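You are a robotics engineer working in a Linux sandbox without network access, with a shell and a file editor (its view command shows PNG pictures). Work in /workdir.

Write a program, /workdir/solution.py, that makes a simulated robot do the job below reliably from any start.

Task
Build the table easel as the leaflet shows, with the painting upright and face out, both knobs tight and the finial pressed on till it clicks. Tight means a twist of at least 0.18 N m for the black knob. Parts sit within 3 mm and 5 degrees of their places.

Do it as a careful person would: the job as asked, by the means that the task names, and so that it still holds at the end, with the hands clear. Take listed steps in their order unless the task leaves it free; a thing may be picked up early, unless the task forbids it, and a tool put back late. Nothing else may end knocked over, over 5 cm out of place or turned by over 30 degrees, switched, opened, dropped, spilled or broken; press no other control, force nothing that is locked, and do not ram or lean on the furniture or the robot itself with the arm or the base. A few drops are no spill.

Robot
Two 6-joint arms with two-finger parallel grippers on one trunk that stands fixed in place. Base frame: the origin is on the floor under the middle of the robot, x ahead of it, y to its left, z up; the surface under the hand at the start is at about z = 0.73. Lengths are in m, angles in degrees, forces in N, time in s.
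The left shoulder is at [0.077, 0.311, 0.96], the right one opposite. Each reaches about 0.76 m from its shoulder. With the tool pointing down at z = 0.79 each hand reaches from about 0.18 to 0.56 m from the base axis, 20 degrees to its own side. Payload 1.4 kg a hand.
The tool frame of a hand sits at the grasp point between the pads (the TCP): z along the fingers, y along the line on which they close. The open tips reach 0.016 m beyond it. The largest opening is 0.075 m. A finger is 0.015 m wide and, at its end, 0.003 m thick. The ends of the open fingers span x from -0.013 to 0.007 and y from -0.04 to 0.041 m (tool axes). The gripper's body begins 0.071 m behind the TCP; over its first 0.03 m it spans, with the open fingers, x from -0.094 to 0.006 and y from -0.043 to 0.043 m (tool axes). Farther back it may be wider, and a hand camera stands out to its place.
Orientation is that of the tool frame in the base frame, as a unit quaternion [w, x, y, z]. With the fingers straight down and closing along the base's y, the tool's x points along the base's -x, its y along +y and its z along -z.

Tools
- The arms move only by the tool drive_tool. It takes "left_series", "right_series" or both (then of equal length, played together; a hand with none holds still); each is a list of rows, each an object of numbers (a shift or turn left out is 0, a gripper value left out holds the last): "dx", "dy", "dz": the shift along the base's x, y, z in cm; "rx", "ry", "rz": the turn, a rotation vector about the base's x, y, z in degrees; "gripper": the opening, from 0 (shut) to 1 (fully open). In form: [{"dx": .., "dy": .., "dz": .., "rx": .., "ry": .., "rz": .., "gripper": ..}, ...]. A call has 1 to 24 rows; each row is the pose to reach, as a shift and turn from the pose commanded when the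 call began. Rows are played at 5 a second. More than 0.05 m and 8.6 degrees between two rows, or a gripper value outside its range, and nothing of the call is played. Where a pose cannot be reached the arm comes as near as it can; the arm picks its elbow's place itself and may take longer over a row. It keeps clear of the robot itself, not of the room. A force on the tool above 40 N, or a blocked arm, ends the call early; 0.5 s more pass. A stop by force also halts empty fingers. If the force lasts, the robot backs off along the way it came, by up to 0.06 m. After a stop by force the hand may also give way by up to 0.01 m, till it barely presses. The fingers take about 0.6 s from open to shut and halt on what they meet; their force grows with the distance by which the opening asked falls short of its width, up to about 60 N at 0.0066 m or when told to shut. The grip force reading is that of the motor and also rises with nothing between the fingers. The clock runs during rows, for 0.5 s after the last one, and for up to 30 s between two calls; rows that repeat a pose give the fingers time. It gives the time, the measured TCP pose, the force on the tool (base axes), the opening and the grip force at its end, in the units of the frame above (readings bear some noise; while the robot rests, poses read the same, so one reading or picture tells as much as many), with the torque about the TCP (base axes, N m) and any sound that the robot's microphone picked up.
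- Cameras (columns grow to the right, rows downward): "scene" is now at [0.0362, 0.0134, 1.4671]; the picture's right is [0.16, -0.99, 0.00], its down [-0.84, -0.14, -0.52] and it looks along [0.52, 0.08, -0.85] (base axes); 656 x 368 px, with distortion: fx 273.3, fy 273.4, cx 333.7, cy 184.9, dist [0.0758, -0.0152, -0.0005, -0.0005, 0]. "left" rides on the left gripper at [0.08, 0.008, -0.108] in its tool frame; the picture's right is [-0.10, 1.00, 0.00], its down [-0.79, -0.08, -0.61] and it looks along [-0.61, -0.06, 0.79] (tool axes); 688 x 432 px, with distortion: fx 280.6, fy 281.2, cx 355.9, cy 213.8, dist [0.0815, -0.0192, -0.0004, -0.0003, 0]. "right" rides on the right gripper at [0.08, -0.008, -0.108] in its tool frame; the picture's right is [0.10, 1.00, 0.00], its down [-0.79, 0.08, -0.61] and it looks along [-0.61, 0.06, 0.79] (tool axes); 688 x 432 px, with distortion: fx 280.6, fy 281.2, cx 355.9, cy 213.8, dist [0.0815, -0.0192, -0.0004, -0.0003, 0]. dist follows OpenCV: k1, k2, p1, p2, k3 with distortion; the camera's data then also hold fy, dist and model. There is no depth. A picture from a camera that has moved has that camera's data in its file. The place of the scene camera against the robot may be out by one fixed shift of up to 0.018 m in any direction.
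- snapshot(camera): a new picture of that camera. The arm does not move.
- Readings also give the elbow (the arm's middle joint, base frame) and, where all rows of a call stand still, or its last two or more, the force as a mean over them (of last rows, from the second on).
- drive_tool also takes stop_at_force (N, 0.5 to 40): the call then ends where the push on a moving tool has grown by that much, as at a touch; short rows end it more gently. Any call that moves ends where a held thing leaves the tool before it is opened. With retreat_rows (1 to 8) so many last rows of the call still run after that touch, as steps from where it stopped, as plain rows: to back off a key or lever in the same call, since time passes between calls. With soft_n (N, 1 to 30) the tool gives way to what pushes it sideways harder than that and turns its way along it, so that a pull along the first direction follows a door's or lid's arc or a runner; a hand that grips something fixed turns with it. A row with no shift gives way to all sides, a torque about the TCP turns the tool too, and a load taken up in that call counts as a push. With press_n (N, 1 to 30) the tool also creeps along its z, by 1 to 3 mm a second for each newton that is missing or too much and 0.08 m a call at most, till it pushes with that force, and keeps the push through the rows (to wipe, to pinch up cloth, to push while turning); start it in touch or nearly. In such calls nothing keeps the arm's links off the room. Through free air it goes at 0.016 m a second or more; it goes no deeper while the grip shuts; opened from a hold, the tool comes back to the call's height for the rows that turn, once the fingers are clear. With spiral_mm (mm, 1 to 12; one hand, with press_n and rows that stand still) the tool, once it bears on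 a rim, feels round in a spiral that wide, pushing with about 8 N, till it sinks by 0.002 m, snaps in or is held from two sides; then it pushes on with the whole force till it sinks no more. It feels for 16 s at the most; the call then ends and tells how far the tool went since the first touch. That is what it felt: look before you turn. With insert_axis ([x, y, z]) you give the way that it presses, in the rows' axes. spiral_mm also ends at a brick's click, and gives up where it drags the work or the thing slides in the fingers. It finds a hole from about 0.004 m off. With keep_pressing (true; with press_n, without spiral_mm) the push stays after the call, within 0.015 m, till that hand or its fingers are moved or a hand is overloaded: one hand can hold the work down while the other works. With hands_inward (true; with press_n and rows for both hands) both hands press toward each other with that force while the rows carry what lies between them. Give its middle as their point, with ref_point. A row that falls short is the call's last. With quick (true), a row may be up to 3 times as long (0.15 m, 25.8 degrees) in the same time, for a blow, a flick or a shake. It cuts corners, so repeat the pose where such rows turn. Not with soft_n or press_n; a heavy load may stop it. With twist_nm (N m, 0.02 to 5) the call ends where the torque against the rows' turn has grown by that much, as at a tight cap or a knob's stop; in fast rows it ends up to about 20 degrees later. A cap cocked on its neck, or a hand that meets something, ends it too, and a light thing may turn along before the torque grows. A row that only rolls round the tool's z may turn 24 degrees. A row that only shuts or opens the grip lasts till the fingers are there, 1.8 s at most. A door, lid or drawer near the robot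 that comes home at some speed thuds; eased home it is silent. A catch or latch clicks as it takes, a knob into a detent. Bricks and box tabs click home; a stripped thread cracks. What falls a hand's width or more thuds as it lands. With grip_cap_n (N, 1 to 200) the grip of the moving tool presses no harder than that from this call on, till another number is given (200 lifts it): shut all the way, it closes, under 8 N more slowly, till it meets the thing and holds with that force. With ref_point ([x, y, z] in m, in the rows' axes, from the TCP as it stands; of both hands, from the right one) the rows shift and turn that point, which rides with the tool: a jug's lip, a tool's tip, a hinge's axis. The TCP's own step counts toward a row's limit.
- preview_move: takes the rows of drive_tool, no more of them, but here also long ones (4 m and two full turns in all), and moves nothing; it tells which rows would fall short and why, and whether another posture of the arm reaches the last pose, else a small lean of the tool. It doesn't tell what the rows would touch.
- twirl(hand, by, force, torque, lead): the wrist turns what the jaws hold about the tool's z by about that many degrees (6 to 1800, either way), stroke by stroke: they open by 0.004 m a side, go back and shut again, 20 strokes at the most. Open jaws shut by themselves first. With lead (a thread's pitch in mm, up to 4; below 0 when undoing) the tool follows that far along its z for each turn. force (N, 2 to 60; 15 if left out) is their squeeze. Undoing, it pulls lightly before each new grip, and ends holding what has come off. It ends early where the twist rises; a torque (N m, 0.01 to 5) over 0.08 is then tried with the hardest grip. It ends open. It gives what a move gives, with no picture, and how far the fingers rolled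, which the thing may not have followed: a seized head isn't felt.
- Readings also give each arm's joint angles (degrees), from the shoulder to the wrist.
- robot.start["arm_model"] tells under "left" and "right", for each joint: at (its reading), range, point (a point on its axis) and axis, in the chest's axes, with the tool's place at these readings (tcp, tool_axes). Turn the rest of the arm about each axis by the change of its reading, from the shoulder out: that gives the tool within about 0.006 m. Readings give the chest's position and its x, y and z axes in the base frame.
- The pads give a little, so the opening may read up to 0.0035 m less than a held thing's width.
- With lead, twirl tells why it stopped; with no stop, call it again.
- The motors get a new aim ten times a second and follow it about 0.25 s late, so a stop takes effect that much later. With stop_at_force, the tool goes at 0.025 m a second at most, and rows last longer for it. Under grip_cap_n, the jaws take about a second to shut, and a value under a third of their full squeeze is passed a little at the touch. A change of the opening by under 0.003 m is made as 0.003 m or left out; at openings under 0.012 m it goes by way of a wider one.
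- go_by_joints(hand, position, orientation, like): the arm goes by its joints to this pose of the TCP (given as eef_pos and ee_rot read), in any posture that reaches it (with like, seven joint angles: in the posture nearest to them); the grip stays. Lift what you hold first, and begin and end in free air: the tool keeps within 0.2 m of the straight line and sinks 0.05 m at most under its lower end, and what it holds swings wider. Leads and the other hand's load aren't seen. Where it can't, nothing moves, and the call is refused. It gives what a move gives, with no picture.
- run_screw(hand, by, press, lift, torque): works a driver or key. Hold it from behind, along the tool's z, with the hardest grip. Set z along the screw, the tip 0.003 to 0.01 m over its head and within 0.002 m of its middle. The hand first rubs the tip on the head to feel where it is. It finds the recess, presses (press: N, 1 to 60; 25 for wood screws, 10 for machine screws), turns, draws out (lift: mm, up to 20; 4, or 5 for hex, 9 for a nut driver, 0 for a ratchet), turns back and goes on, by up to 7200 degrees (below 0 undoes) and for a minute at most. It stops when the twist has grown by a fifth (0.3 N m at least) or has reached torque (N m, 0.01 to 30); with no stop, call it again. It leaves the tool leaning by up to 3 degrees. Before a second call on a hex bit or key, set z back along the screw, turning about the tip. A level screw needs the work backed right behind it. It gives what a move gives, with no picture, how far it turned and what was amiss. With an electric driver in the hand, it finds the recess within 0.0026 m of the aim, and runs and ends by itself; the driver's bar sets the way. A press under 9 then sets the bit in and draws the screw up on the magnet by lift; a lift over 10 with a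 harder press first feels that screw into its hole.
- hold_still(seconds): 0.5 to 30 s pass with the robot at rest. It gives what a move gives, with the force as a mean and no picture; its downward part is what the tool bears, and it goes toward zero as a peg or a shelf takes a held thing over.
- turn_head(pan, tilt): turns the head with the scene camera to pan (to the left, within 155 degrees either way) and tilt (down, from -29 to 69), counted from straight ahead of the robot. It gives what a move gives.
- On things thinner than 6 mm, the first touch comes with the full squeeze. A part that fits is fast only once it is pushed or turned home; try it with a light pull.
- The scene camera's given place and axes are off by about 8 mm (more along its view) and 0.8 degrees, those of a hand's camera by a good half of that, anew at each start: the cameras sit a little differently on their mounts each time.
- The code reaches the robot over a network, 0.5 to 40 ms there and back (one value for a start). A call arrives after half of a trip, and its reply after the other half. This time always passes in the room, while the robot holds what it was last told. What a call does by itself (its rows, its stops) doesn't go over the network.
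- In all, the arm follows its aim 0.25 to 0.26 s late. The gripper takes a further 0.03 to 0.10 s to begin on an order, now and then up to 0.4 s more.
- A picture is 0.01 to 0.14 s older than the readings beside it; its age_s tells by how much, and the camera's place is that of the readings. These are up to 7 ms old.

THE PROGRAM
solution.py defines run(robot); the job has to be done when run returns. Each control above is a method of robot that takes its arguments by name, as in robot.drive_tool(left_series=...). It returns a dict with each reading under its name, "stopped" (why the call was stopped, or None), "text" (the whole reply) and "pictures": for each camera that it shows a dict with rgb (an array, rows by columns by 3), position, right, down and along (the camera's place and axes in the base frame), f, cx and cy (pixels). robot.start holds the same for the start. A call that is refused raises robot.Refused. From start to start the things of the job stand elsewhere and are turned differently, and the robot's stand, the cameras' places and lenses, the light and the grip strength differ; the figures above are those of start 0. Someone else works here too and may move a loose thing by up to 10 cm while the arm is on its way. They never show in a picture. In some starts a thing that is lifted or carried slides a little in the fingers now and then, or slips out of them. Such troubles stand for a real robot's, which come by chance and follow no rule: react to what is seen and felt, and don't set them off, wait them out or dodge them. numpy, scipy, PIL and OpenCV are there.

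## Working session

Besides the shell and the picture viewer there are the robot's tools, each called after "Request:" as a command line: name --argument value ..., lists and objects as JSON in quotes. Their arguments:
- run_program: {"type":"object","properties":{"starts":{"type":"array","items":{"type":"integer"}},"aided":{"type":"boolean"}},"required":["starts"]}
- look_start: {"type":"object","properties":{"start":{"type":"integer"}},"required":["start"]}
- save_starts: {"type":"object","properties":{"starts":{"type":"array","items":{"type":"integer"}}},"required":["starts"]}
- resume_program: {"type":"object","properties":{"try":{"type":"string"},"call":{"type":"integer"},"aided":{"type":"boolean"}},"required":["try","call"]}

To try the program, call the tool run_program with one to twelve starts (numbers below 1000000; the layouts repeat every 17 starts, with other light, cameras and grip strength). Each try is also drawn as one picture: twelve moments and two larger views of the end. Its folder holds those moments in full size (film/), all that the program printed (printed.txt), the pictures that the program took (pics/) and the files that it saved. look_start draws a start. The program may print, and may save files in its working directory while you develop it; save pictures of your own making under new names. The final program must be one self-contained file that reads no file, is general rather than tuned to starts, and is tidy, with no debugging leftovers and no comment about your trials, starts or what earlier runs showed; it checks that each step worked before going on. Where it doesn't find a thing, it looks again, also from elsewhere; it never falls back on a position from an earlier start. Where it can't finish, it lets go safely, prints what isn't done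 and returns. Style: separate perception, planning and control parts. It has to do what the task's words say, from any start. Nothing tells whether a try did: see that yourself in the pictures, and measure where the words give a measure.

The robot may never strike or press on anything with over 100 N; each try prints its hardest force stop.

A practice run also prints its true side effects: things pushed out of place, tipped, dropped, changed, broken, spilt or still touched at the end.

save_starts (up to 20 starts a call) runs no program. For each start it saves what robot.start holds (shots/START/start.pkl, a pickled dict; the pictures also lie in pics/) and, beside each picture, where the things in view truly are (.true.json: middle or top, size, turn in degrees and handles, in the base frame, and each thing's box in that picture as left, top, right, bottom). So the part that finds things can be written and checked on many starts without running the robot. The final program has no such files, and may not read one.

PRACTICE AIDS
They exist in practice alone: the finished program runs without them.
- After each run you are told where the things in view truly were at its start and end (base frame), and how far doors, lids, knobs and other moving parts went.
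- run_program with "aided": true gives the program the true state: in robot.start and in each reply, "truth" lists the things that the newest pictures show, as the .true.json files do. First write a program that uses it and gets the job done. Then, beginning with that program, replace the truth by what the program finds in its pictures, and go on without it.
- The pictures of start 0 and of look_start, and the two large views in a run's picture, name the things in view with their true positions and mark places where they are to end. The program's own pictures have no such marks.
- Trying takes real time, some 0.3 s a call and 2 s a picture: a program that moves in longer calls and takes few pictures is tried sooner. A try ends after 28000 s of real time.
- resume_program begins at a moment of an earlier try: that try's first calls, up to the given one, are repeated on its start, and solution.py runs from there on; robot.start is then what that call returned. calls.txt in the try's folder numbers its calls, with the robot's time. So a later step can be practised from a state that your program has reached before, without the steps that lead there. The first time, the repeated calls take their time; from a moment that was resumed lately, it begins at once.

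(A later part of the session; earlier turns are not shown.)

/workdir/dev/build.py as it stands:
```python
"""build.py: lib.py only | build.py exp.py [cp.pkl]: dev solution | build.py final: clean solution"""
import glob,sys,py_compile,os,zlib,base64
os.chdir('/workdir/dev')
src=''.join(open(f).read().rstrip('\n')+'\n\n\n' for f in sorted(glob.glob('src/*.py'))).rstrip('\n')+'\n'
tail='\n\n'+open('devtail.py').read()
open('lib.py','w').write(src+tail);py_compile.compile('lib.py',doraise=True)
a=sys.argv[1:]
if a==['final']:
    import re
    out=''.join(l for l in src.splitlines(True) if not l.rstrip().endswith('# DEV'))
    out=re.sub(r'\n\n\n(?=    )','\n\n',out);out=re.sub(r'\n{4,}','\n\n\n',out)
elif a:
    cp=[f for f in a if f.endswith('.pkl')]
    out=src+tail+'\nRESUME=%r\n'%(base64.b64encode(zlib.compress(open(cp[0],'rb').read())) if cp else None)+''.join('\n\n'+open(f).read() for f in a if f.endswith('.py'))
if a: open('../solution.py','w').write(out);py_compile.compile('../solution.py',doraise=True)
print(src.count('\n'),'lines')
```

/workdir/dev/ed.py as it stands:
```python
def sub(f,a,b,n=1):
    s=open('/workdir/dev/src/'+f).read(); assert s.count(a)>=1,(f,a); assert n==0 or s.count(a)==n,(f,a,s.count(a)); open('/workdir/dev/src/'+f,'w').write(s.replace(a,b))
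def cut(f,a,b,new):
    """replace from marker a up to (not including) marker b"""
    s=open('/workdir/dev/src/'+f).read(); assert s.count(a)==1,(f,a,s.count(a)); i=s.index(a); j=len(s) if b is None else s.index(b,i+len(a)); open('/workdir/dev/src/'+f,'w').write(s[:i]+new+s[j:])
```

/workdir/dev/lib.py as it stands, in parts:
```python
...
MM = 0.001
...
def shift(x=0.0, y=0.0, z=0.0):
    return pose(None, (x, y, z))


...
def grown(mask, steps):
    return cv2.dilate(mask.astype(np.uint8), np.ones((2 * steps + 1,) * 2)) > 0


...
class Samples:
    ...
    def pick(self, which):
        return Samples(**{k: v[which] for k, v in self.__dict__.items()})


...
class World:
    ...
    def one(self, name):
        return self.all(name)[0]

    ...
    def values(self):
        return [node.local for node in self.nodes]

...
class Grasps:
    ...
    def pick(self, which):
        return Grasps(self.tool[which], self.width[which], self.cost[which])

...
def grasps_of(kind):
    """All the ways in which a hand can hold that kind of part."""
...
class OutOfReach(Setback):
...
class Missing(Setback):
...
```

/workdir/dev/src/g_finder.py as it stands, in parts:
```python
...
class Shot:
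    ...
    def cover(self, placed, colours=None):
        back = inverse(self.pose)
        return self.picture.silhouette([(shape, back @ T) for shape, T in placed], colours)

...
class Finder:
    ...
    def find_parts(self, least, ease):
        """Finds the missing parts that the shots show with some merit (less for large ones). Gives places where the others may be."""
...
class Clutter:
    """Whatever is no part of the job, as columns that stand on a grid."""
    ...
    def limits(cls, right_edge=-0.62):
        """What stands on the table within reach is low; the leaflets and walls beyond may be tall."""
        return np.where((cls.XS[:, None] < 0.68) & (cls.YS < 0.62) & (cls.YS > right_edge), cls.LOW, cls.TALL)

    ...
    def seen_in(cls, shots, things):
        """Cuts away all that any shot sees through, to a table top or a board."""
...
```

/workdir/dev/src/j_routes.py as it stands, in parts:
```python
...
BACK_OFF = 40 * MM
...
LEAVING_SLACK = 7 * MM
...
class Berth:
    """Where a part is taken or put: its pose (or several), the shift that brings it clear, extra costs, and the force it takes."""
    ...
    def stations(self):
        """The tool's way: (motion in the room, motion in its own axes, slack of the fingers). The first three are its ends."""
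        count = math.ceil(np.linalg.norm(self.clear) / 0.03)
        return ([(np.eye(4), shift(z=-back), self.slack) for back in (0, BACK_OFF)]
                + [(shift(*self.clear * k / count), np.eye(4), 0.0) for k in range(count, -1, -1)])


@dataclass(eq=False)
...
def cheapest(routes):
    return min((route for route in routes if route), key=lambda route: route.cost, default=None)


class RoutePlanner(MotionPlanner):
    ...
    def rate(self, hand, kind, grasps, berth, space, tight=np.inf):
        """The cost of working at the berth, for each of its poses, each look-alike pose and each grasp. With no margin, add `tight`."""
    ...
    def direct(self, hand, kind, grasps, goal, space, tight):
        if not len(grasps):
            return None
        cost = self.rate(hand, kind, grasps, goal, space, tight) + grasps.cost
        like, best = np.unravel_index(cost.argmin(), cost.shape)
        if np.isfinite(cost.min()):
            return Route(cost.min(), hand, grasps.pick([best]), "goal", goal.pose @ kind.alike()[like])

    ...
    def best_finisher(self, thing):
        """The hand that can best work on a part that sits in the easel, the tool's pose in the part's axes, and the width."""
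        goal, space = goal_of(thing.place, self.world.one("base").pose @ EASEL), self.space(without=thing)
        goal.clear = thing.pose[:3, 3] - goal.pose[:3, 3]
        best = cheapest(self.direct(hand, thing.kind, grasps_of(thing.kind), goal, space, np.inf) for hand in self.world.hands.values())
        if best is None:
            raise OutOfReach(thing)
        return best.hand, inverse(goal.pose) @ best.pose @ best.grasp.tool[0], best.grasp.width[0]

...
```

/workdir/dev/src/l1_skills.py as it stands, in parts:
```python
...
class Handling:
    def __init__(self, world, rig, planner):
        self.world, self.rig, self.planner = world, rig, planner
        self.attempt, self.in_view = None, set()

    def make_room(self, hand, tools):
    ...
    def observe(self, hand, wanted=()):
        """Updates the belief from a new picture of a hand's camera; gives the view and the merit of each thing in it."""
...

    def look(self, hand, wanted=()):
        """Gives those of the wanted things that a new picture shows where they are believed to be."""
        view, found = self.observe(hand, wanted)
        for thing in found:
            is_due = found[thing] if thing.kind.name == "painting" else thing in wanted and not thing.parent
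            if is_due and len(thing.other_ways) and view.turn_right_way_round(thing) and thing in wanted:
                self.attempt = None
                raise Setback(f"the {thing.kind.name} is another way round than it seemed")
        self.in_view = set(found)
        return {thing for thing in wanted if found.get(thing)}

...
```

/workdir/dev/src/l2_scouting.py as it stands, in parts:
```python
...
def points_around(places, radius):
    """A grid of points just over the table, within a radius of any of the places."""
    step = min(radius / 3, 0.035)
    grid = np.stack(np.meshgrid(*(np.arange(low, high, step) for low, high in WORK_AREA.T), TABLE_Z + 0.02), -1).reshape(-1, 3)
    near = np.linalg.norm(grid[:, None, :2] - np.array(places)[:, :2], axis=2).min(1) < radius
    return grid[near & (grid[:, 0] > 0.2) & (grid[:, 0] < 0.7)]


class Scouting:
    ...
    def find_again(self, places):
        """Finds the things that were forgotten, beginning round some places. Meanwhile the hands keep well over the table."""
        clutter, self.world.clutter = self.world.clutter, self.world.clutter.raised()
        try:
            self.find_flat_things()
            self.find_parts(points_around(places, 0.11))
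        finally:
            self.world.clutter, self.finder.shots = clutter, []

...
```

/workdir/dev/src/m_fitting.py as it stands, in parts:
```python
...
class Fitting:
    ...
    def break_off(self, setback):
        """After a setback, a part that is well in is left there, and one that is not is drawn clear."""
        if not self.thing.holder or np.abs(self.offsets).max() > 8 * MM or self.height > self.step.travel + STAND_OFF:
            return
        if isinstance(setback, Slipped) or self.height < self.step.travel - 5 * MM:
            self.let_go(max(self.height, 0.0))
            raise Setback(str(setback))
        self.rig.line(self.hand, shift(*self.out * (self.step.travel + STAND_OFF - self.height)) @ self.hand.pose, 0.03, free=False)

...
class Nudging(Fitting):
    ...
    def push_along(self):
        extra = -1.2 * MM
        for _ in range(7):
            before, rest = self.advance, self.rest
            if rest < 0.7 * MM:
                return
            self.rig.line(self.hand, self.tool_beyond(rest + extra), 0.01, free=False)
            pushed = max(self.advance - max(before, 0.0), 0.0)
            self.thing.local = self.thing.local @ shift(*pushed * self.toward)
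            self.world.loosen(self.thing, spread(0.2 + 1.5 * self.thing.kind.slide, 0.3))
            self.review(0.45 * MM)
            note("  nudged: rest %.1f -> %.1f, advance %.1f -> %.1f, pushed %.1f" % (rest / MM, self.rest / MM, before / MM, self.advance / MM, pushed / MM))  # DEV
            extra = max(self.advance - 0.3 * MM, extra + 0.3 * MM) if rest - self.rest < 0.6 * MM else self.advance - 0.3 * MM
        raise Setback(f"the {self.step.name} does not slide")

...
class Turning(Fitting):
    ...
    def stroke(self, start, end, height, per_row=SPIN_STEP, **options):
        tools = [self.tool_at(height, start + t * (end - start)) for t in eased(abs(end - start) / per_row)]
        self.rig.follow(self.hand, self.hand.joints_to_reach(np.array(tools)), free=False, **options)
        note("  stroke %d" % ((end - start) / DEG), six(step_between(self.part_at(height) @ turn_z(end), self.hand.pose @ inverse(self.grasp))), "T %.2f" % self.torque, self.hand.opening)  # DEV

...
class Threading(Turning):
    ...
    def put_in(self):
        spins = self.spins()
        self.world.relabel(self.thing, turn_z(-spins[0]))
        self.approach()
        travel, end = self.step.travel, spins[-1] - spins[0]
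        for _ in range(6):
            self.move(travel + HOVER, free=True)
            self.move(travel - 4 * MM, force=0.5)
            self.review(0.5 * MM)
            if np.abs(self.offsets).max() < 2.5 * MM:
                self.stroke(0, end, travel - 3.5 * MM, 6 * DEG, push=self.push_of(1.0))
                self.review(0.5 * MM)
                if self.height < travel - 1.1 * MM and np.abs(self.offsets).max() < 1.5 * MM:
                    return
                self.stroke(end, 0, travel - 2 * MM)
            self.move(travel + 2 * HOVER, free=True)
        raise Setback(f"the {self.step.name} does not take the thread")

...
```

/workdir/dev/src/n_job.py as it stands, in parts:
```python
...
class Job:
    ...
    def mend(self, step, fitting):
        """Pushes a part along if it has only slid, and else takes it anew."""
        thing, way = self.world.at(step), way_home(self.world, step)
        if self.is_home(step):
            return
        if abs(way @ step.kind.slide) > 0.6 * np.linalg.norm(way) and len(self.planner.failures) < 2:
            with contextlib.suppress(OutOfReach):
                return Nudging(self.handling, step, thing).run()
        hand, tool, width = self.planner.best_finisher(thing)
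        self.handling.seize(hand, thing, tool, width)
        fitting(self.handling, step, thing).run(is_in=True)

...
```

View /tmp/lk.png

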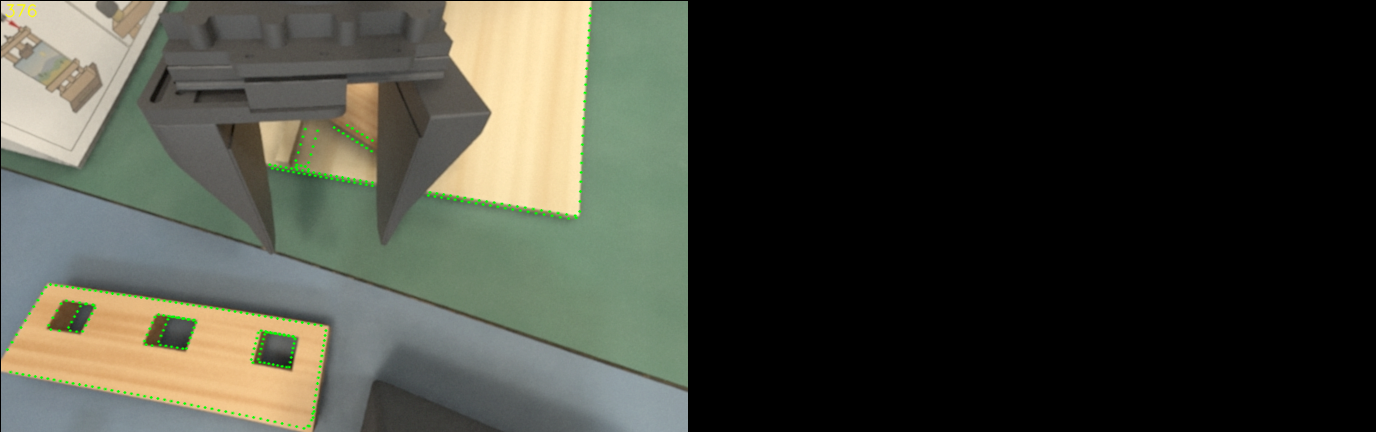

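```bash
cd /workdir/dev; grep -n "class Clutter" -A75 src/g_finder.py; grep -n "class Shot" -A48 src/g_finder.py; grep -n WORK_AREA src/*.py | head -3
```

```text
333:class Clutter:
334-    """Whatever is no part of the job, as columns that stand on a grid."""
335-
336-    CELL, LOW, TALL, GIVE = 0.008, 0.15, 0.55, 0.006
337-    XS, YS, ZS = np.arange(0.0, 0.95, CELL), np.arange(-0.9, 0.9, CELL), np.arange(CELL / 2, TALL + 0.05, CELL)
338-
339-    def __init__(self, heights):
340-        self.heights = heights
341-        self.distance = (distance_transform_edt(self.ZS > heights[..., None]) * self.CELL + self.GIVE - self.CELL / 2).astype(np.float32)
342-
343-    def gaps(self, x, y, z):
344-        cells = [np.clip((value - axis[0]) / self.CELL + 0.5, 0, len(axis) - 1).astype(np.int32)
345-                 for value, axis in ((x, self.XS), (y, self.YS), (z - TABLE_Z, self.ZS))]
346-        return self.distance[tuple(cells)]
347-
348-    def raised(self):
349-        """The same, with room for low things anywhere."""
350-        return Clutter(np.maximum(self.heights, self.LOW))
351-
352-    @classmethod
353-    def limits(cls, right_edge=-0.62):
354-        """What stands on the table within reach is low; the leaflets and walls beyond may be tall."""
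355-        return np.where((cls.XS[:, None] < 0.68) & (cls.YS < 0.62) & (cls.YS > right_edge), cls.LOW, cls.TALL)
356-
357-    @classmethod
358-    def seen_in(cls, shots, things):
359-        """Cuts away all that any shot sees through, to a table top or a board."""
360-        cells = np.stack(np.meshgrid(cls.XS, cls.YS, cls.ZS[::2] + TABLE_Z, indexing="ij"), -1).astype(np.float32)
361-        cut, strange = np.zeros((2,) + cells.shape[:3], bool)
362-        placed = [(thing.shape, thing.pose) for thing in things if thing.known]
363-        for shot in shots:
364-            picture, boards = shot.picture, shot.cover(placed, ["birch"])
365-            colour = dict(zip(COLOURS, picture.colour_maps > 150))
366-            bare = ~grown(~(colour["green top"] | colour["blue top"] | colour["birch"] & boards), 1) & ~shot.unseen
367-            back = inverse(shot.pose).astype(np.float32)
368-            points = cells @ back[:3, :3].T + back[:3, 3]
369-            index = picture.index_of(picture.project(points))
370-            cut |= bare.take(index) & (points[..., 2] > 0.02)
371-            strange |= ~(grown(bare | shot.cover(placed), 3) | shot.unseen).take(index) & (points[..., 2] > 0.02)
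372-        limits = cls.limits(cls.YS[np.argmax(cut[:, :, 0].sum(0) > 8)] - 2 * cls.CELL)
373-        strange[limits > cls.LOW] = True
374-        heights = np.minimum(np.cumprod(strange & ~cut, 2).sum(2) * 2 * cls.CELL, limits)
375-        feet = np.concatenate([cells[:, :, 0], np.full(heights.shape + (1,), 6 * MM)], -1)
376-        heights[Space(placed).clearance(feet[..., None, :], table=False) < 0] = 0
377-        return cls(cv2.morphologyEx(heights, cv2.MORPH_OPEN, np.ones((3, 3))))
30:class Shot:
31-    """A picture that is kept for searching, with its camera's pose against a thing that lies still."""
32-
33-    def __init__(self, view, anchor):
34-        self.picture, self.anchor, self.local = view.picture, anchor, inverse(anchor.pose) @ view.pose
35-        self.from_afar = view.camera is view.world.head
36-        arms = [pair for node, pair in zip(*view.scene()) if isinstance(node, Hand)]
37-        self.unseen = grown(self.picture.silhouette(arms), 4) | grown(self.cover([(MOUNT, np.eye(4))]), 2)
38-        self.unseen[[0, -1]] = self.unseen[:, [0, -1]] = True
39-        self.open = ~self.unseen
40-
41-    @property
42-    def pose(self):
43-        return self.anchor.pose @ self.local
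44-
45-    def cover(self, placed, colours=None):
46-        back = inverse(self.pose)
47-        return self.picture.silhouette([(shape, back @ T) for shape, T in placed], colours)
48-
49-    def claim(self, things, sought):
50-        """Leaves open the pixels that show none of these things, or a flat one in another colour than the sought shape's."""
51-        flat, others = ([(thing.shape, thing.pose) for thing in things if thing.kind.lies_flat == is_flat] for is_flat in (True, False))
52-        self.open = ~self.unseen & ~grown(self.cover(others) | self.cover(flat, [COLOURS[k] for k in sought.colours]), 1)
53-
54-    def spots(self, shape, count, random):
55-        """Rays through open pixels of a shape's colours, mostly from patches that are not much larger than it."""
56-        colour = self.picture.colour_maps[shape.colours].max(0) / np.float32(255)
57-        size = round(4 * shape.radius * self.picture.focal[0] / (1.3 * (self.pose[2, 3] - TABLE_Z)))
58-        chance = np.cumsum((colour > 0.6) * self.open * (1.05 - cv2.blur(colour, (size, size))) ** 3, dtype=float)
59-        row, column = np.divmod(np.searchsorted(chance, random.random(count) * chance[-1]), self.picture.width)
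60-        return self.picture.rays(np.c_[column, row]) @ self.pose[:3, :3].T
61-
62-    def likeness(self, shape, poses, slack, most):
63-        """For each pose, how much of the shape is in view, and how well (0 to 1) it agrees with the picture."""
64-        picture, (edges, skin), T = self.picture, probes_of(shape, most), inverse(self.pose) @ poses
65-        middle = T[:, :3] @ np.r_[shape.middle, 1]
66-        some = np.flatnonzero((middle[:, 2] > 0.05) & picture.inside(picture.project(middle), -30))
67-        R, t = T[some, :3, :3].astype(np.float32), T[some, :3, 3:].astype(np.float32)
68-        eye = -np.sum(R * t, 1)
69-
70-        def placed(samples):
71-            point = R @ samples.point + t
72-            index = picture.index_of(picture.project(point.transpose(0, 2, 1)))
73-            return point, index, self.open.take(index)
74-
75-        def facing(samples, normal):
76-            return eye @ normal - np.sum(samples.point * normal, 0)
77-
78-        point, index, seen = placed(edges)
src/g_finder.py:5:WORK_AREA = np.array([[0.14, -0.8], [0.8, 0.76]])
src/g_finder.py:10:    return np.all((points[..., :2] > WORK_AREA[0]) & (points[..., :2] < (FARTHEST_PART, WORK_AREA[1, 1])), axis=-1)
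src/g_finder.py:99:        self.heights = np.full(self.cells(WORK_AREA[1])[::-1] + 1, TABLE_Z, np.float32)
```

```bash
cd /workdir/runs/032_start28; grep -v -E "  look|TRUE|outlook" log.txt | awk '$1>2330' | cut -c1-190 | sed -n '1,60p'
```

```text
2336.8   seen height -3.6 off [[-0.0, 0.0, -0.1]] rot [ 1.2 -0.2  1. ] sd 0.91 F [5.8, 2.4, 3.4] base [413. -87.] -95
2341.8   seen height -3.1 off [[-0.3, 0.0, 0.0]] rot [ 1.  -0.2  0.8] sd 0.56 F [0.7, 0.4, 2.7] base [413. -88.] -95
2341.8 LOOK AT left peg [0.09 0.46 3.07]
2341.8 STEP left peg
2341.8   head #1073 0 [0.]
2341.8 LOOK AT left peg [0.09 0.46 3.07]
2361.8   seen height -2.5 off [[-0.3, 0.0, 0.0]] rot [ 1.1 -0.2  0.8] sd 1.17 F [7.7, -1.0, -5.8] base [413. -88.] -95
2361.8   nudged: rest 4.0 -> 3.4, advance -5.3 -> -0.0, pushed 0.6
2363.6   seen height -1.8 off [[-0.2, 0.0, 0.0]] rot [ 1.1 -0.2  0.8] sd 1.48 F [10.4, -1.3, -7.0] base [413. -88.] -95
2363.6   nudged: rest 3.4 -> 2.7, advance -0.0 -> -0.0, pushed 0.7
2365.4   seen height 0.0 off [[-0.2, 0.0, -0.0]] rot [ 1.1 -0.2  0.8] sd 1.74 F [2.9, -0.4, 2.0] base [413. -88.] -95
2365.4   nudged: rest 2.7 -> 0.9, advance -0.0 -> 0.0, pushed 1.8
2367.0   seen height 0.0 off [[-0.2, 0.0, -0.0]] rot [ 1.1 -0.2  0.8] sd 1.97 F [-4.8, 0.7, 0.2] base [413. -88.] -95
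2367.0   nudged: rest 0.9 -> 0.9, advance 0.0 -> -0.4, pushed 0.0
2368.6   seen height 0.2 off [[-0.2, 0.0, -0.0]] rot [ 1.1 -0.2  0.8] sd 2.17 F [6.8, -1.8, -5.1] base [413. -88.] -95
2373.9   seen height 0.2 off [[-0.2, 0.0, -0.0]] rot [ 1.1 -0.2  0.8] sd 2.17 F [6.8, -1.5, -5.0] base [415. -88.] -95
2373.9   nudged: rest 0.9 -> 0.7, advance -0.4 -> 2.4, pushed 0.1
2375.9   seen height 0.2 off [[-0.3, 0.0, -0.1]] rot [ 1.1 -0.2  0.8] sd 2.35 F [-7.8, 1.5, 3.4] base [415. -88.] -95
2375.9   nudged: rest 0.7 -> 0.7, advance 2.4 -> 1.4, pushed 0.0
2378.1   seen height 1.4 off [[-0.3, 0.0, -0.1]] rot [ 1.1 -0.2  0.8] sd 2.52 F [-12.2, 1.6, 5.0] base [415. -88.] -96
2378.1   nudged: rest 0.7 -> -0.5, advance 1.4 -> 1.7, pushed 1.3
2381.7 SETBACK the left peg does not slide
2381.7 STEP left peg
2381.7   head #1094 4.0 [0.]
2381.7 CHECKPOINT 1094 left peg
2392.0   seen height -0.4 off [[0.4, -0.0, 0.4]] rot [ 0.3 -0.3  1.6] sd 2.68 F [-14.1, -2.3, 4.6] base [415. -88.] -95
2400.6   seen height -0.4 off [[0.4, -0.0, 0.3]] rot [ 0.3 -0.3  1.6] sd 2.68 F [1.8, -0.6, 3.3] base [415. -88.] -95
2403.6   seen height -2.7 off [[0.6, -0.0, 0.3]] rot [ 0.4 -0.3  1. ] sd 0.92 F [1.0, -1.5, 2.8] base [415. -88.] -95
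2403.6 LOOK AT right peg [ 1.06 -0.1   2.71]
2403.6 STEP right peg
2403.6   head #1103 6.0 [0.]
2406.4   seen height -2.6 off [[1.2, -0.0, 0.0]] rot [0.4 0.1 0.2] sd 1.46 F [1.2, -2.4, 3.5] base [415. -88.] -95
2406.4 LOOK AT right peg [1.3  0.16 2.59]
2420.7   seen height -3.0 off [[1.7, -0.0, 0.3]] rot [ 1.  -0.1 -0.3] sd 1.11 F [13.4, -2.8, -3.6] base [415. -88.] -95
2420.7   nudged: rest 3.8 -> 3.9, advance -5.3 -> 1.8, pushed 1.9
2423.1   seen height -2.5 off [[1.6, -0.0, 0.3]] rot [ 1.  -0.  -0.2] sd 1.06 F [12.7, -2.7, -4.7] base [415. -88.] -95
2423.1   nudged: rest 3.9 -> 3.4, advance 1.8 -> 1.9, pushed 0.5
2425.2   seen height 0.7 off [[1.6, -0.0, 0.2]] rot [ 0.9 -0.  -0.1] sd 1.37 F [11.5, -1.9, -5.0] base [415. -88.] -96
2425.2   nudged: rest 3.4 -> 0.2, advance 1.9 -> 1.8, pushed 3.2
2428.7 CHECKPOINT 1118 right peg
2428.7 STEP finial
2428.7   head #1119 2.0 [0.]
2434.5   examine finial 94.2
2434.5   leads finial [21.2]
2434.5  route finial 7.8 right table [-0.  8. 17.] [ 0.   -0.79  0.61] [ 1. -0. -0.] [0.421, -0.446, 0.739]
2451.2   reach [1.3 0.2 -0.1|0.1 0.2 -0.1]
2452.1   grip 0.0218 0.023600000000000003 52.0
2454.4  route finial 13.8 right table [-0.  7. 16.] [ 0.   -0.79  0.62] [ 1. -0. -0.] [0.312, 0.124, 0.739]
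2468.5   put down [0.0 -1.1 -0.1|-0.0 -0.0 0.1]
2471.8  route finial 1.7 left goal [-0.  7. 26.] [ 0.   -0.79 -0.61] [ 1.  0. -0.] [0.459, -0.092, 0.983]
2488.4   reach [-0.5 -0.2 -0.2|0.1 0.1 0.1]
2489.4   grip 0.0221 0.023600000000000003 51.3
2491.5  route finial 1.0 left goal [ 0.  7. 27.] [ 0.   -0.77 -0.64] [1. 0. 0.] [0.459, -0.092, 0.983]
2491.5 CHECKPOINT 1151 holding finial
2499.9   move to 23.0: height 20.9 off [[-0.4, 1.8, -0.0]] rot [-0.2  0.2  0.1] sd 4.37 F [12.8, -9.0, 5.6] base [415. -88.] -97
2499.9   seen height 22.4 off [[1.0, 2.1, -0.0]] rot [ 0.3 -0.2 -0.8] sd 2.02 F [12.8, -9.0, 5.6] base [415. -87.] -96
2503.4   seen height 22.1 off [[1.1, 2.0, -0.0]] rot [-1.2  1.6 -1.1] sd 0.39 F [12.9, -9.4, 6.8] base [415. -87.] -96
2505.3   move to 17.0: height 13.7 off [[-0.8, 0.9, -0.0]] rot [-0.1  0.3  0.3] sd 0.79 F [12.9, -8.3, 6.0] base [415. -87.] -96
2507.1   move to 7.0: height 6.1 off [[0.2, -0.2, 0.0]] rot [-0.2  0.1  0.1] sd 0.85 F [12.8, -8.9, 5.8] base [415. -87.] -96
2507.1   seen height 6.5 off [[0.0, -0.3, 0.0]] rot [-0.1  0.2 -0.1] sd 0.35 F [12.8, -8.9, 5.8] base [415. -87.] -95
```

```bash
cd /workdir/runs/032_start28; grep -v -E "  look|outlook" log.txt | awk '/holding painting/{f=1} f' | cut -c1-170 | sed -n '1,50p'; cat /tmp/s1.txt /tmp/s2.txt | cut -c1-200 | tail -12
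```

```text
 762.0 CHECKPOINT 379 holding painting
 765.7   TRUE #380 [0.43, 0.03] 168.0 ('painting', [0, -11, 353]) ('peg', [66, 0, 22])
 768.9   TRUE #381 [0.43, 0.03] 168.0 ('peg', [66, 0, 22])
 770.8   move to 19.0: height 18.6 off [[-0.2, 0.8, 0.0], [-0.2, 1.0, 0.0]] rot [0.2 0.  0.1] sd 2.03 F [0.4, -0.2, 2.7] base [437.  27.] 168
 770.8   TRUE #384 [0.43, 0.03] 168.0
 770.8   seen height 18.6 off [[-0.0, 1.3, 0.0], [-0.0, 1.1, 0.0]] rot [ 0.2 -0.1 -0.1] sd 0.92 F [0.4, -0.2, 2.7] base [437.  27.] 168
 775.2   seen height 18.6 off [[-0.1, 0.9, 0.0], [-0.1, 0.6, 0.0]] rot [ 0.  -0.  -0.1] sd 0.55 F [0.2, -0.2, 3.1] base [437.  27.] 168
 777.3   move to 13.0: height 12.5 off [[1.2, 1.3, 0.0], [1.2, 1.6, 0.0]] rot [ 0.1 -0.1  0.1] sd 0.72 F [0.6, 0.1, 4.1] base [437.  27.] 168
 779.3   move to 0.0: height -0.8 off [[1.0, 1.2, 0.0], [1.0, 1.6, 0.0]] rot [ 0.5 -0.1  0.1] sd 0.86 F [1.9, 0.9, 1.4] base [437.  27.] 168
 779.3   seen height -0.9 off [[0.3, 1.4, 0.0], [0.3, 1.1, 0.0]] rot [ 0.3  0.1 -0.1] sd 0.52 F [1.9, 0.9, 1.4] base [437.  27.] 168
 781.3   move to -2.0: height -1.7 off [[0.5, -0.0, 0.0], [0.5, 0.1, 0.0]] rot [0.1 0.2 0. ] sd 0.65 F [7.0, 9.3, 3.6] base [437.  27.] 168
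 781.3   seen height -0.5 off [[0.2, 1.5, 0.0], [0.2, 0.8, 0.0]] rot [-0.3  0.3 -0.2] sd 1.03 F [7.0, 9.3, 3.6] base [437.  27.] 168
 787.1   TRUE #395 [0.43, 0.03] 168.0 ('peg', [-66, 0, 22]) ('peg', [66, 0, 22])
 787.1   seen height 0.4 off [[-0.6, 2.3, 0.0], [-0.6, 1.7, 0.0]] rot [-0.3  1.  -0.2] sd 1.55 F [7.9, 8.8, 2.0] base [437.  27.] 168
 792.4   seen height -0.7 off [[0.7, 1.8, 0.0], [0.7, 0.4, 0.0]] rot [-0.8  0.7 -0.5] sd 0.56 F [7.5, 9.2, 2.0] base [437.  27.] 168
 793.7   TRUE #398 [0.43, 0.03] 168.0 ('painting', [0, -24, 95]) ('peg', [-66, 0, 22]) ('peg', [66, 0, 22])
 796.1   TRUE #399 [0.43, 0.03] 168.0 ('painting', [0, -15, 96]) ('peg', [-66, 1, 22]) ('peg', [66, 0, 22])
 796.1   placed [-0.1 0.8 -1.4|-0.1 0.1 -0.1] [ 1.71  2.1  -0.49]
 796.1 SETBACK the painting is not at its place
 796.1 STEP painting
 796.1   head #402 11.0 [0.81]
 796.1 LOOK AT painting [ 1.71  2.1  -0.49]
 816.6 SETBACK the painting is not at its place
 816.6 STEP painting
 816.6   head #412 7.0 [0.]
 823.2   seen height 0.2 off [[0.8, 2.0, 0.1], [0.7, -0.1, 0.0]] rot [-12.1   0.5  -0.8] sd 1.04 F [-0.4, -2.3, -4.5] base [437.  27.] 168
 826.5   seen height 0.8 off [[0.4, 1.8, 0.1], [0.4, 1.4, 0.1]] rot [-12.3   0.3  -0.1] sd 1.45 F [-1.2, -1.7, -5.0] base [437.  27.] 168
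 834.6   seen height -0.1 off [[0.7, 1.8, 0.1], [0.7, 1.2, 0.1]] rot [-13.3   0.1  -0.2] sd 0.46 F [-0.7, -1.4, -5.2] base [437.  27.] 168
 834.6 LOOK AT painting [ 0.74  3.69 -0.43]
 840.0   TRUE #422 [0.43, 0.03] 168.0 ('painting', [0, -15, 96]) ('peg', [66, 0, 22])
 844.6   TRUE #425 [0.431, 0.03] 168.0 ('painting', [-4, -17, 97]) ('peg', [65, 0, 26])
 845.4   TRUE #426 [0.43, 0.03] 168.0 ('painting', [-3, -16, 96]) ('peg', [64, -1, 24])
 846.7   TRUE #427 [0.43, 0.03] 168.0 ('painting', [0, -16, 95]) ('peg', [66, 0, 22])
 846.7 SETBACK the left arm did not get where it was sent
 846.7 STEP painting
 846.7   head #428 17.0 [0.87]
 853.8   TRUE #431 [0.43, 0.03] 168.0 ('painting', [0, -16, 95]) ('peg', [-66, 1, 22]) ('peg', [66, 0, 22])
 853.8   seen height 0.4 off [[0.7, 2.8, 0.2], [0.7, 2.0, 0.1]] rot [-13.4  -0.   -0.3] sd 1.21 F [1.9, -1.4, 3.8] base [437.  27.] 168
 861.2   TRUE #434 [0.43, 0.03] 168.0 ('painting', [0, -16, 95]) ('peg', [66, 0, 22])
 861.2   seen height -0.0 off [[1.0, 1.5, 0.1], [1.0, 2.2, 0.1]] rot [-13.1  -0.2   0.2] sd 0.56 F [1.9, -1.3, 3.9] base [437.  27.] 168
 861.2 LOOK AT painting [ 0.81  3.87 -0.61]
 870.4   TRUE #439 [0.43, 0.03] 168.0 ('painting', [-2, -15, 95]) ('peg', [65, 0, 23])
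 872.7 SETBACK the left arm did not get where it was sent
 872.7 STEP painting
 872.7   head #442 16.0 [0.85]
 876.3   TRUE #444 [0.43, 0.03] 168.0 ('painting', [-1, -16, 95]) ('peg', [-66, 1, 22]) ('peg', [66, 0, 22])
 876.3   seen height -0.0 off [[-0.7, 2.9, 0.2], [-0.7, -0.6, -0.0]] rot [-12.7   0.3  -1.2] sd 1.55 F [-0.3, 1.7, -4.3] base [437.  27.] 168
 881.7   seen height 0.2 off [[-0.3, 2.5, 0.1], [-0.3, 1.3, 0.1]] rot [-12.3  -0.1  -0.4] sd 0.46 F [0.2, 0.5, -4.5] base [437.  27.] 168
 881.7 LOOK AT painting [-0.47  3.18 -0.31]
 888.5   TRUE #449 [0.43, 0.029] 168.0 ('painting', [0, -13, 97]) ('peg', [-66, 1, 23]) ('peg', [65, 0, 23])
0 base [0.54 0.11] -178 n 415 [] site [0.44 0.06] -168 37 20s 
      base:0.3l mast:0.8l upri:0.8l upri:0.7l peg:2.8l peg:2.8l ledg:6.0lH pain:0.8r hold:6.0rH rail:1.0l coll:2.6r coll:2.5r knob:3.6r knob:3.1r fini:3.1r
1 base [0.52 0.06] 80 n 335 ['knob'] site [0.44 0.06] -168 37 25s 
      base:0.3l mast:0.8l upri:0.9l upri:0.9l peg:2.8l peg:2.8l ledg:6.0lH pain:0.8r hold:6.0rH rail:1.0l coll:2.6l coll:2.5r knob:3.7r knob:3.1r fini:3.2r
9 base [ 0.48 -0.13] -93 n 423 [] site [ 0.38 -0.12] 144 48 77s 
      base:0.4r mast:3.6lH upri:4.0lH upri:3.7rH peg:4.9rH peg:3.6r ledg:7.6lH pain:0.8r hold:5.5rH rail:1.0l coll:2.6r coll:2.6r knob:2.8r knob:2.6r fini:2.4r
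```

```bash
cd /workdir/dev; cat ed.py; cat > e1.py <<'E'
from ed import *
sub('m_fitting.py','''                if self.height < travel - 1.1 * MM and np.abs(self.offsets).max() < 1.5 * MM:
                    return
                self.stroke(end, 0, travel - 2 * MM)
''','''                if abs(self.height - (travel - 2.5 * MM)) < 1.8 * MM and np.abs(self.offsets).max() < 1.5 * MM:
                    return
                self.stroke(end, 0, travel + 3 * MM, twist_nm=0.25)
''')
sub('m_fitting.py','''            if np.abs(self.offsets).max() < 2.5 * MM:
                self.stroke(0, end''','''            if np.linalg.norm(self.offsets) < (2.5 * MM if self.height < travel - MM else 1.9 * MM):
                self.stroke(0, end''')
sub('m_fitting.py','''        extra = -1.2 * MM
        for _ in range(7):
            before, rest = self.advance, self.rest
            if rest < 0.7 * MM:
                return
''','''        extra = -1.2 * MM
        for _ in range(8):
            before, rest = self.advance, self.rest
''')
sub('m_fitting.py','''            extra = max(self.advance - 0.3 * MM, extra''','''            if self.rest < 0.9 * MM:
                return
            extra = max(self.advance - 0.3 * MM, extra''')
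sub('m_fitting.py','''        if isinstance(setback, Slipped) or self.height < self.step.travel - 5 * MM:
''','''        easel_lost = isinstance(setback, Missing) and setback.thing is self.base
        if isinstance(setback, Slipped) or self.height < self.step.travel - 5 * MM and not easel_lost:
''')
sub('l1_skills.py','''        self.attempt, self.in_view = None, set()
''','''        self.attempt, self.in_view, self.easel_misses = None, set(), 0
''')
sub('l1_skills.py','''        view, found = self.observe(hand, wanted)
        for thing in found:
            is_due''','''        view, found = self.observe(hand, wanted)
        self.watch_easel([bool(found[thing]) for thing in found if thing.place])
        for thing in found:
            is_due''')
sub('l1_skills.py','''    def look(self, hand, wanted=()):
''','''    def watch_easel(self, matches):
        """The easel has moved if several pictures in a row show few of its parts where they are believed to be."""
        if len(matches) > 2:
            self.easel_misses = self.easel_misses + 1 if np.mean(matches) < 0.3 else 0
        if self.easel_misses > 2:
            self.easel_misses = 0
            raise Missing(self.world.one("base"))

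    def look(self, hand, wanted=()):
''')
sub('g_finder.py','''    def seen_in(cls, shots, things):
        """Cuts away all that any shot sees through, to a table top or a board."""
''','''    def seen_in(cls, shots, things, earlier=None):
        """Cuts away all that any shot sees through, to a table top or a board; from an earlier map, if there is one."""
''')
sub('g_finder.py','''            bare = ~grown(~(colour["green top"] | colour["blue top"] | colour["birch"] & boards), 1) & ~shot.unseen
''','''            bare = ~grown(~((colour["green top"] | colour["blue top"]) & ~shot.cover(placed) | colour["birch"] & boards), 1) & ~shot.unseen
''')
sub('g_finder.py','''        limits = cls.limits(cls.YS[np.argmax(cut[:, :, 0].sum(0) > 8)] - 2 * cls.CELL)
        strange[limits > cls.LOW] = True
''','''        limits = earlier.heights if earlier else cls.limits(cls.YS[np.argmax(cut[:, :, 0].sum(0) > 8)] - 2 * cls.CELL)
        strange[limits > (0 if earlier else cls.LOW)] = True
''')
sub('l2_scouting.py','''            self.find_parts(points_around(places, 0.11))
''','''            self.find_parts(points_around(places, 0.11))
            clutter = Clutter.seen_in(self.finder.shots, self.world.things, clutter)
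''')
sub('j_routes.py','''                + [(shift(*self.clear * k / count), np.eye(4), 0.0) for k in range(count, -1, -1)])
''','''                + [(shift(*self.clear * k / count), np.eye(4), 0.0) for k in range(count, -1, -1)]
                + [(np.eye(4), shift(z=-BACK_OFF / 2), self.slack)])
''')
sub('j_routes.py','''        best = cheapest(self.direct(hand, thing.kind, grasps_of(thing.kind), goal, space, np.inf) for hand in self.world.hands.values())
        if best is None:
''','''        grasps, routes = grasps_of(thing.kind), []
        for hand in self.world.hands.values():
            as_it_sits = self.rate(hand, thing.kind, grasps, Berth(thing.pose, -goal.clear, LEAVING_SLACK), space).min(0)
            routes.append(self.direct(hand, thing.kind, grasps.pick(np.isfinite(as_it_sits)), goal, space, np.inf))
        best = cheapest(routes)
        if best is None:
''')
sub('n_job.py','''        hand, tool, width = self.planner.best_finisher(thing)
''','''        if step.kind.name == "painting" and self.world.one("holder").place:
            raise OutOfReach(thing)
        hand, tool, width = self.planner.best_finisher(thing)
''')
E
python e1.py; sleep 420; cat /tmp/s1.txt /tmp/s2.txt | cut -c1-200
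```

```text
def sub(f,a,b,n=1):
    s=open('/workdir/dev/src/'+f).read(); assert s.count(a)>=1,(f,a); assert n==0 or s.count(a)==n,(f,a,s.count(a)); open('/workdir/dev/src/'+f,'w').write(s.replace(a,b))
def cut(f,a,b,new):
    """replace from marker a up to (not including) marker b"""
    s=open('/workdir/dev/src/'+f).read(); assert s.count(a)==1,(f,a,s.count(a)); i=s.index(a); j=len(s) if b is None else s.index(b,i+len(a)); open('/workdir/dev/src/'+f,'w').write(s[:i]+new+s[j:])
0 base [0.54 0.11] -178 n 415 [] site [0.44 0.06] -168 37 20s 
      base:0.3l mast:0.8l upri:0.8l upri:0.7l peg:2.8l peg:2.8l ledg:6.0lH pain:0.8r hold:6.0rH rail:1.0l coll:2.6r coll:2.5r knob:3.6r knob:3.1r fini:3.1r
1 base [0.52 0.06] 80 n 335 ['knob'] site [0.44 0.06] -168 37 25s 
      base:0.3l mast:0.8l upri:0.9l upri:0.9l peg:2.8l peg:2.8l ledg:6.0lH pain:0.8r hold:6.0rH rail:1.0l coll:2.6l coll:2.5r knob:3.7r knob:3.1r fini:3.2r
2 base [0.53 0.  ] 9 n 1010 [] site [0.36 0.03] 168 48 91s 
      base:1.9lT mast:3.9lH upri:4.0lH upri:4.0lH peg:2.8l peg:3.1l ledg:7.6lH pain:0.8r hold:5.2rH rail:0.8l coll:2.5r coll:2.6r knob:3.1r knob:3.0r fini:2.7r
3 base [0.41 0.16] 179 n 177 [] site [0.34 0.15] -168 58 128s 
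      base:0.1l mast:2.4l upri:2.3l upri:4.0lH peg:2.7l peg:3.0l ledg:9.6lH pain:0.8r hold:17.0rH rail:1.8l coll:2.5l coll:2.5r knob:3.5l knob:3.0r fini:2.9r
4 base [ 0.47 -0.03] -74 n 439 [] site [0.42 0.  ] -168 41 44s 
      base:0.7r mast:0.6l upri:0.7l upri:0.7l peg:3.0l peg:3.5l ledg:8.1lH pain:0.7r hold:6.9rH rail:1.6l coll:2.5r coll:2.6r knob:3.4r knob:3.1r fini:2.6r
5 base [0.5  0.07] -80 n 430 [] site [0.36 0.03] 168 49 91s 
      base:2.0lT mast:2.2l upri:2.2l upri:2.2l peg:3.0l peg:3.1l ledg:7.9lH pain:0.8r hold:5.2rH rail:0.8l coll:2.5r coll:2.5r knob:3.1r knob:2.8r fini:8.1rT
6 base [0.55 0.1 ] 2 n 718 [] site [0.4  0.06] 180 39 70s 
      base:1.9lT mast:0.8l upri:0.8l upri:0.8l peg:2.8l peg:2.8l ledg:7.9lH pain:0.8r hold:5.9rH rail:0.9l coll:2.6r coll:2.6l knob:3.2r knob:3.0r fini:2.3r
7 base [0.51 0.11] 6 n 369 [] site [0.44 0.06] -168 41 43s 
      base:2.0lT mast:0.7l upri:0.8l upri:0.7l peg:2.8l peg:2.8l ledg:8.9lH pain:0.8r hold:6.0rH rail:1.0l coll:2.6r coll:2.6l knob:3.7r knob:3.1r fini:2.4r
8 base [0.45 0.08] -86 n 397 [] site [0.4  0.06] -168 45 15s 
      base:0.4r mast:1.2l upri:1.0l upri:1.3l peg:2.7l peg:2.8l ledg:14.4lS pain:0.7r hold:5.8rH rail:1.0l coll:2.5r coll:2.6l knob:3.4r knob:3.0r fini:2.0r
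9 base [ 0.48 -0.13] -93 n 423 [] site [ 0.38 -0.12] 144 48 77s 
      base:0.4r mast:3.6lH upri:4.0lH upri:3.7rH peg:4.9rH peg:3.6r ledg:7.6lH pain:0.8r hold:5.5rH rail:1.0l coll:2.6r coll:2.6r knob:2.8r knob:2.6r fini:2.4r
10 base [0.47 0.02] 100 n 1013 [] site [0.36 0.03] 168 47 89s 
      base:0.2l mast:3.9lH upri:4.0lH upri:4.0lH peg:2.8l peg:3.1l ledg:7.9lH pain:0.8r hold:5.2rH rail:1.2l coll:2.5r coll:2.6r knob:3.1r knob:2.8r fini:2.8r
11 base [0.54 0.04] -88 n 1025 [] site [0.42 0.06] 168 50 96s 
      base:2.3r mast:3.7lH upri:4.0lH upri:4.1lH peg:2.9l peg:3.1l ledg:7.8lH pain:0.8r hold:5.1rH rail:0.7l coll:2.5r coll:2.5r knob:3.2r knob:3.0r fini:4.1r
12 base [0.45 0.02] -86 n 267 [] site [0.42 0.  ] -168 43 55s 
      base:0.3r mast:0.6l upri:0.8l upri:1.2l peg:2.7l peg:2.9l ledg:8.5lH pain:0.7r hold:6.9rH rail:4.4lH coll:2.6r coll:2.6r knob:3.4r knob:3.1r fini:2.6r
13 base [ 0.46 -0.03] -88 n 290 [] site [ 0.38 -0.03] 180 41 79s 
      base:0.4r mast:1.0l upri:1.5l upri:4.2rH peg:2.8l peg:3.1l ledg:7.5lH pain:0.7r hold:6.0rH rail:1.1l coll:2.5r coll:2.6r knob:3.1r knob:2.9r fini:1.9r
14 base [0.5  0.07] -90 n 280 ['collar'] site [0.4  0.06] -168 40 50s 
      base:0.4r mast:1.1l upri:1.1l upri:1.5l peg:3.0l peg:3.1l ledg:8.5lH pain:0.7r hold:5.7rH rail:1.0l coll:2.5r coll:2.5r knob:3.4r knob:3.0r fini:2.3r
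15 base [0.39 0.16] 13 n 190 [] site [0.42 0.15] -168 43 20s 
      base:1.8lT mast:2.3l upri:2.5l upri:1.8l peg:2.8l peg:2.8l ledg:5.9lH pain:1.4r hold:4.9rH rail:1.3l coll:2.4l coll:2.5r knob:3.6l knob:2.8r fini:3.7r
16 base [0.47 0.08] -100 n 617 ['knob'] site [0.44 0.03] -168 51 35s 
      base:0.3r mast:0.6l upri:0.8l upri:0.7l peg:2.9l peg:3.1l ledg:7.4lH pain:0.7r hold:6.0rH rail:1.2l coll:2.6r coll:2.6r knob:3.6r knob:3.1r fini:15.4rS
```

```bash
cd /workdir/dev; python build.py r5.py; python -c "import lib"; cat r5.py
```

```text
3891 lines
def run(robot):
    try:
        job=Job(Proxy(robot));job.world.logged=True
        if RESUME:
            job.site=resume(job.rig).get('site');job.scouting.surveyed=True
            job.done={st for st in STEPS if job.world.at(st) and (st.kind.name not in('knob','finial') or job.is_home(st))}
        job.run();checkpoint(job.rig,'end')
        for st in STEPS[1:]:
            t=job.world.at(st)
            if t: note('FINAL',st.name,six(step_between(job.base.pose@EASEL@st.place,t.pose)),job.world.misplacement(st)*1e3)
    except Exception: traceback.print_exc(file=__import__('sys').stdout)
    save_trace()
```

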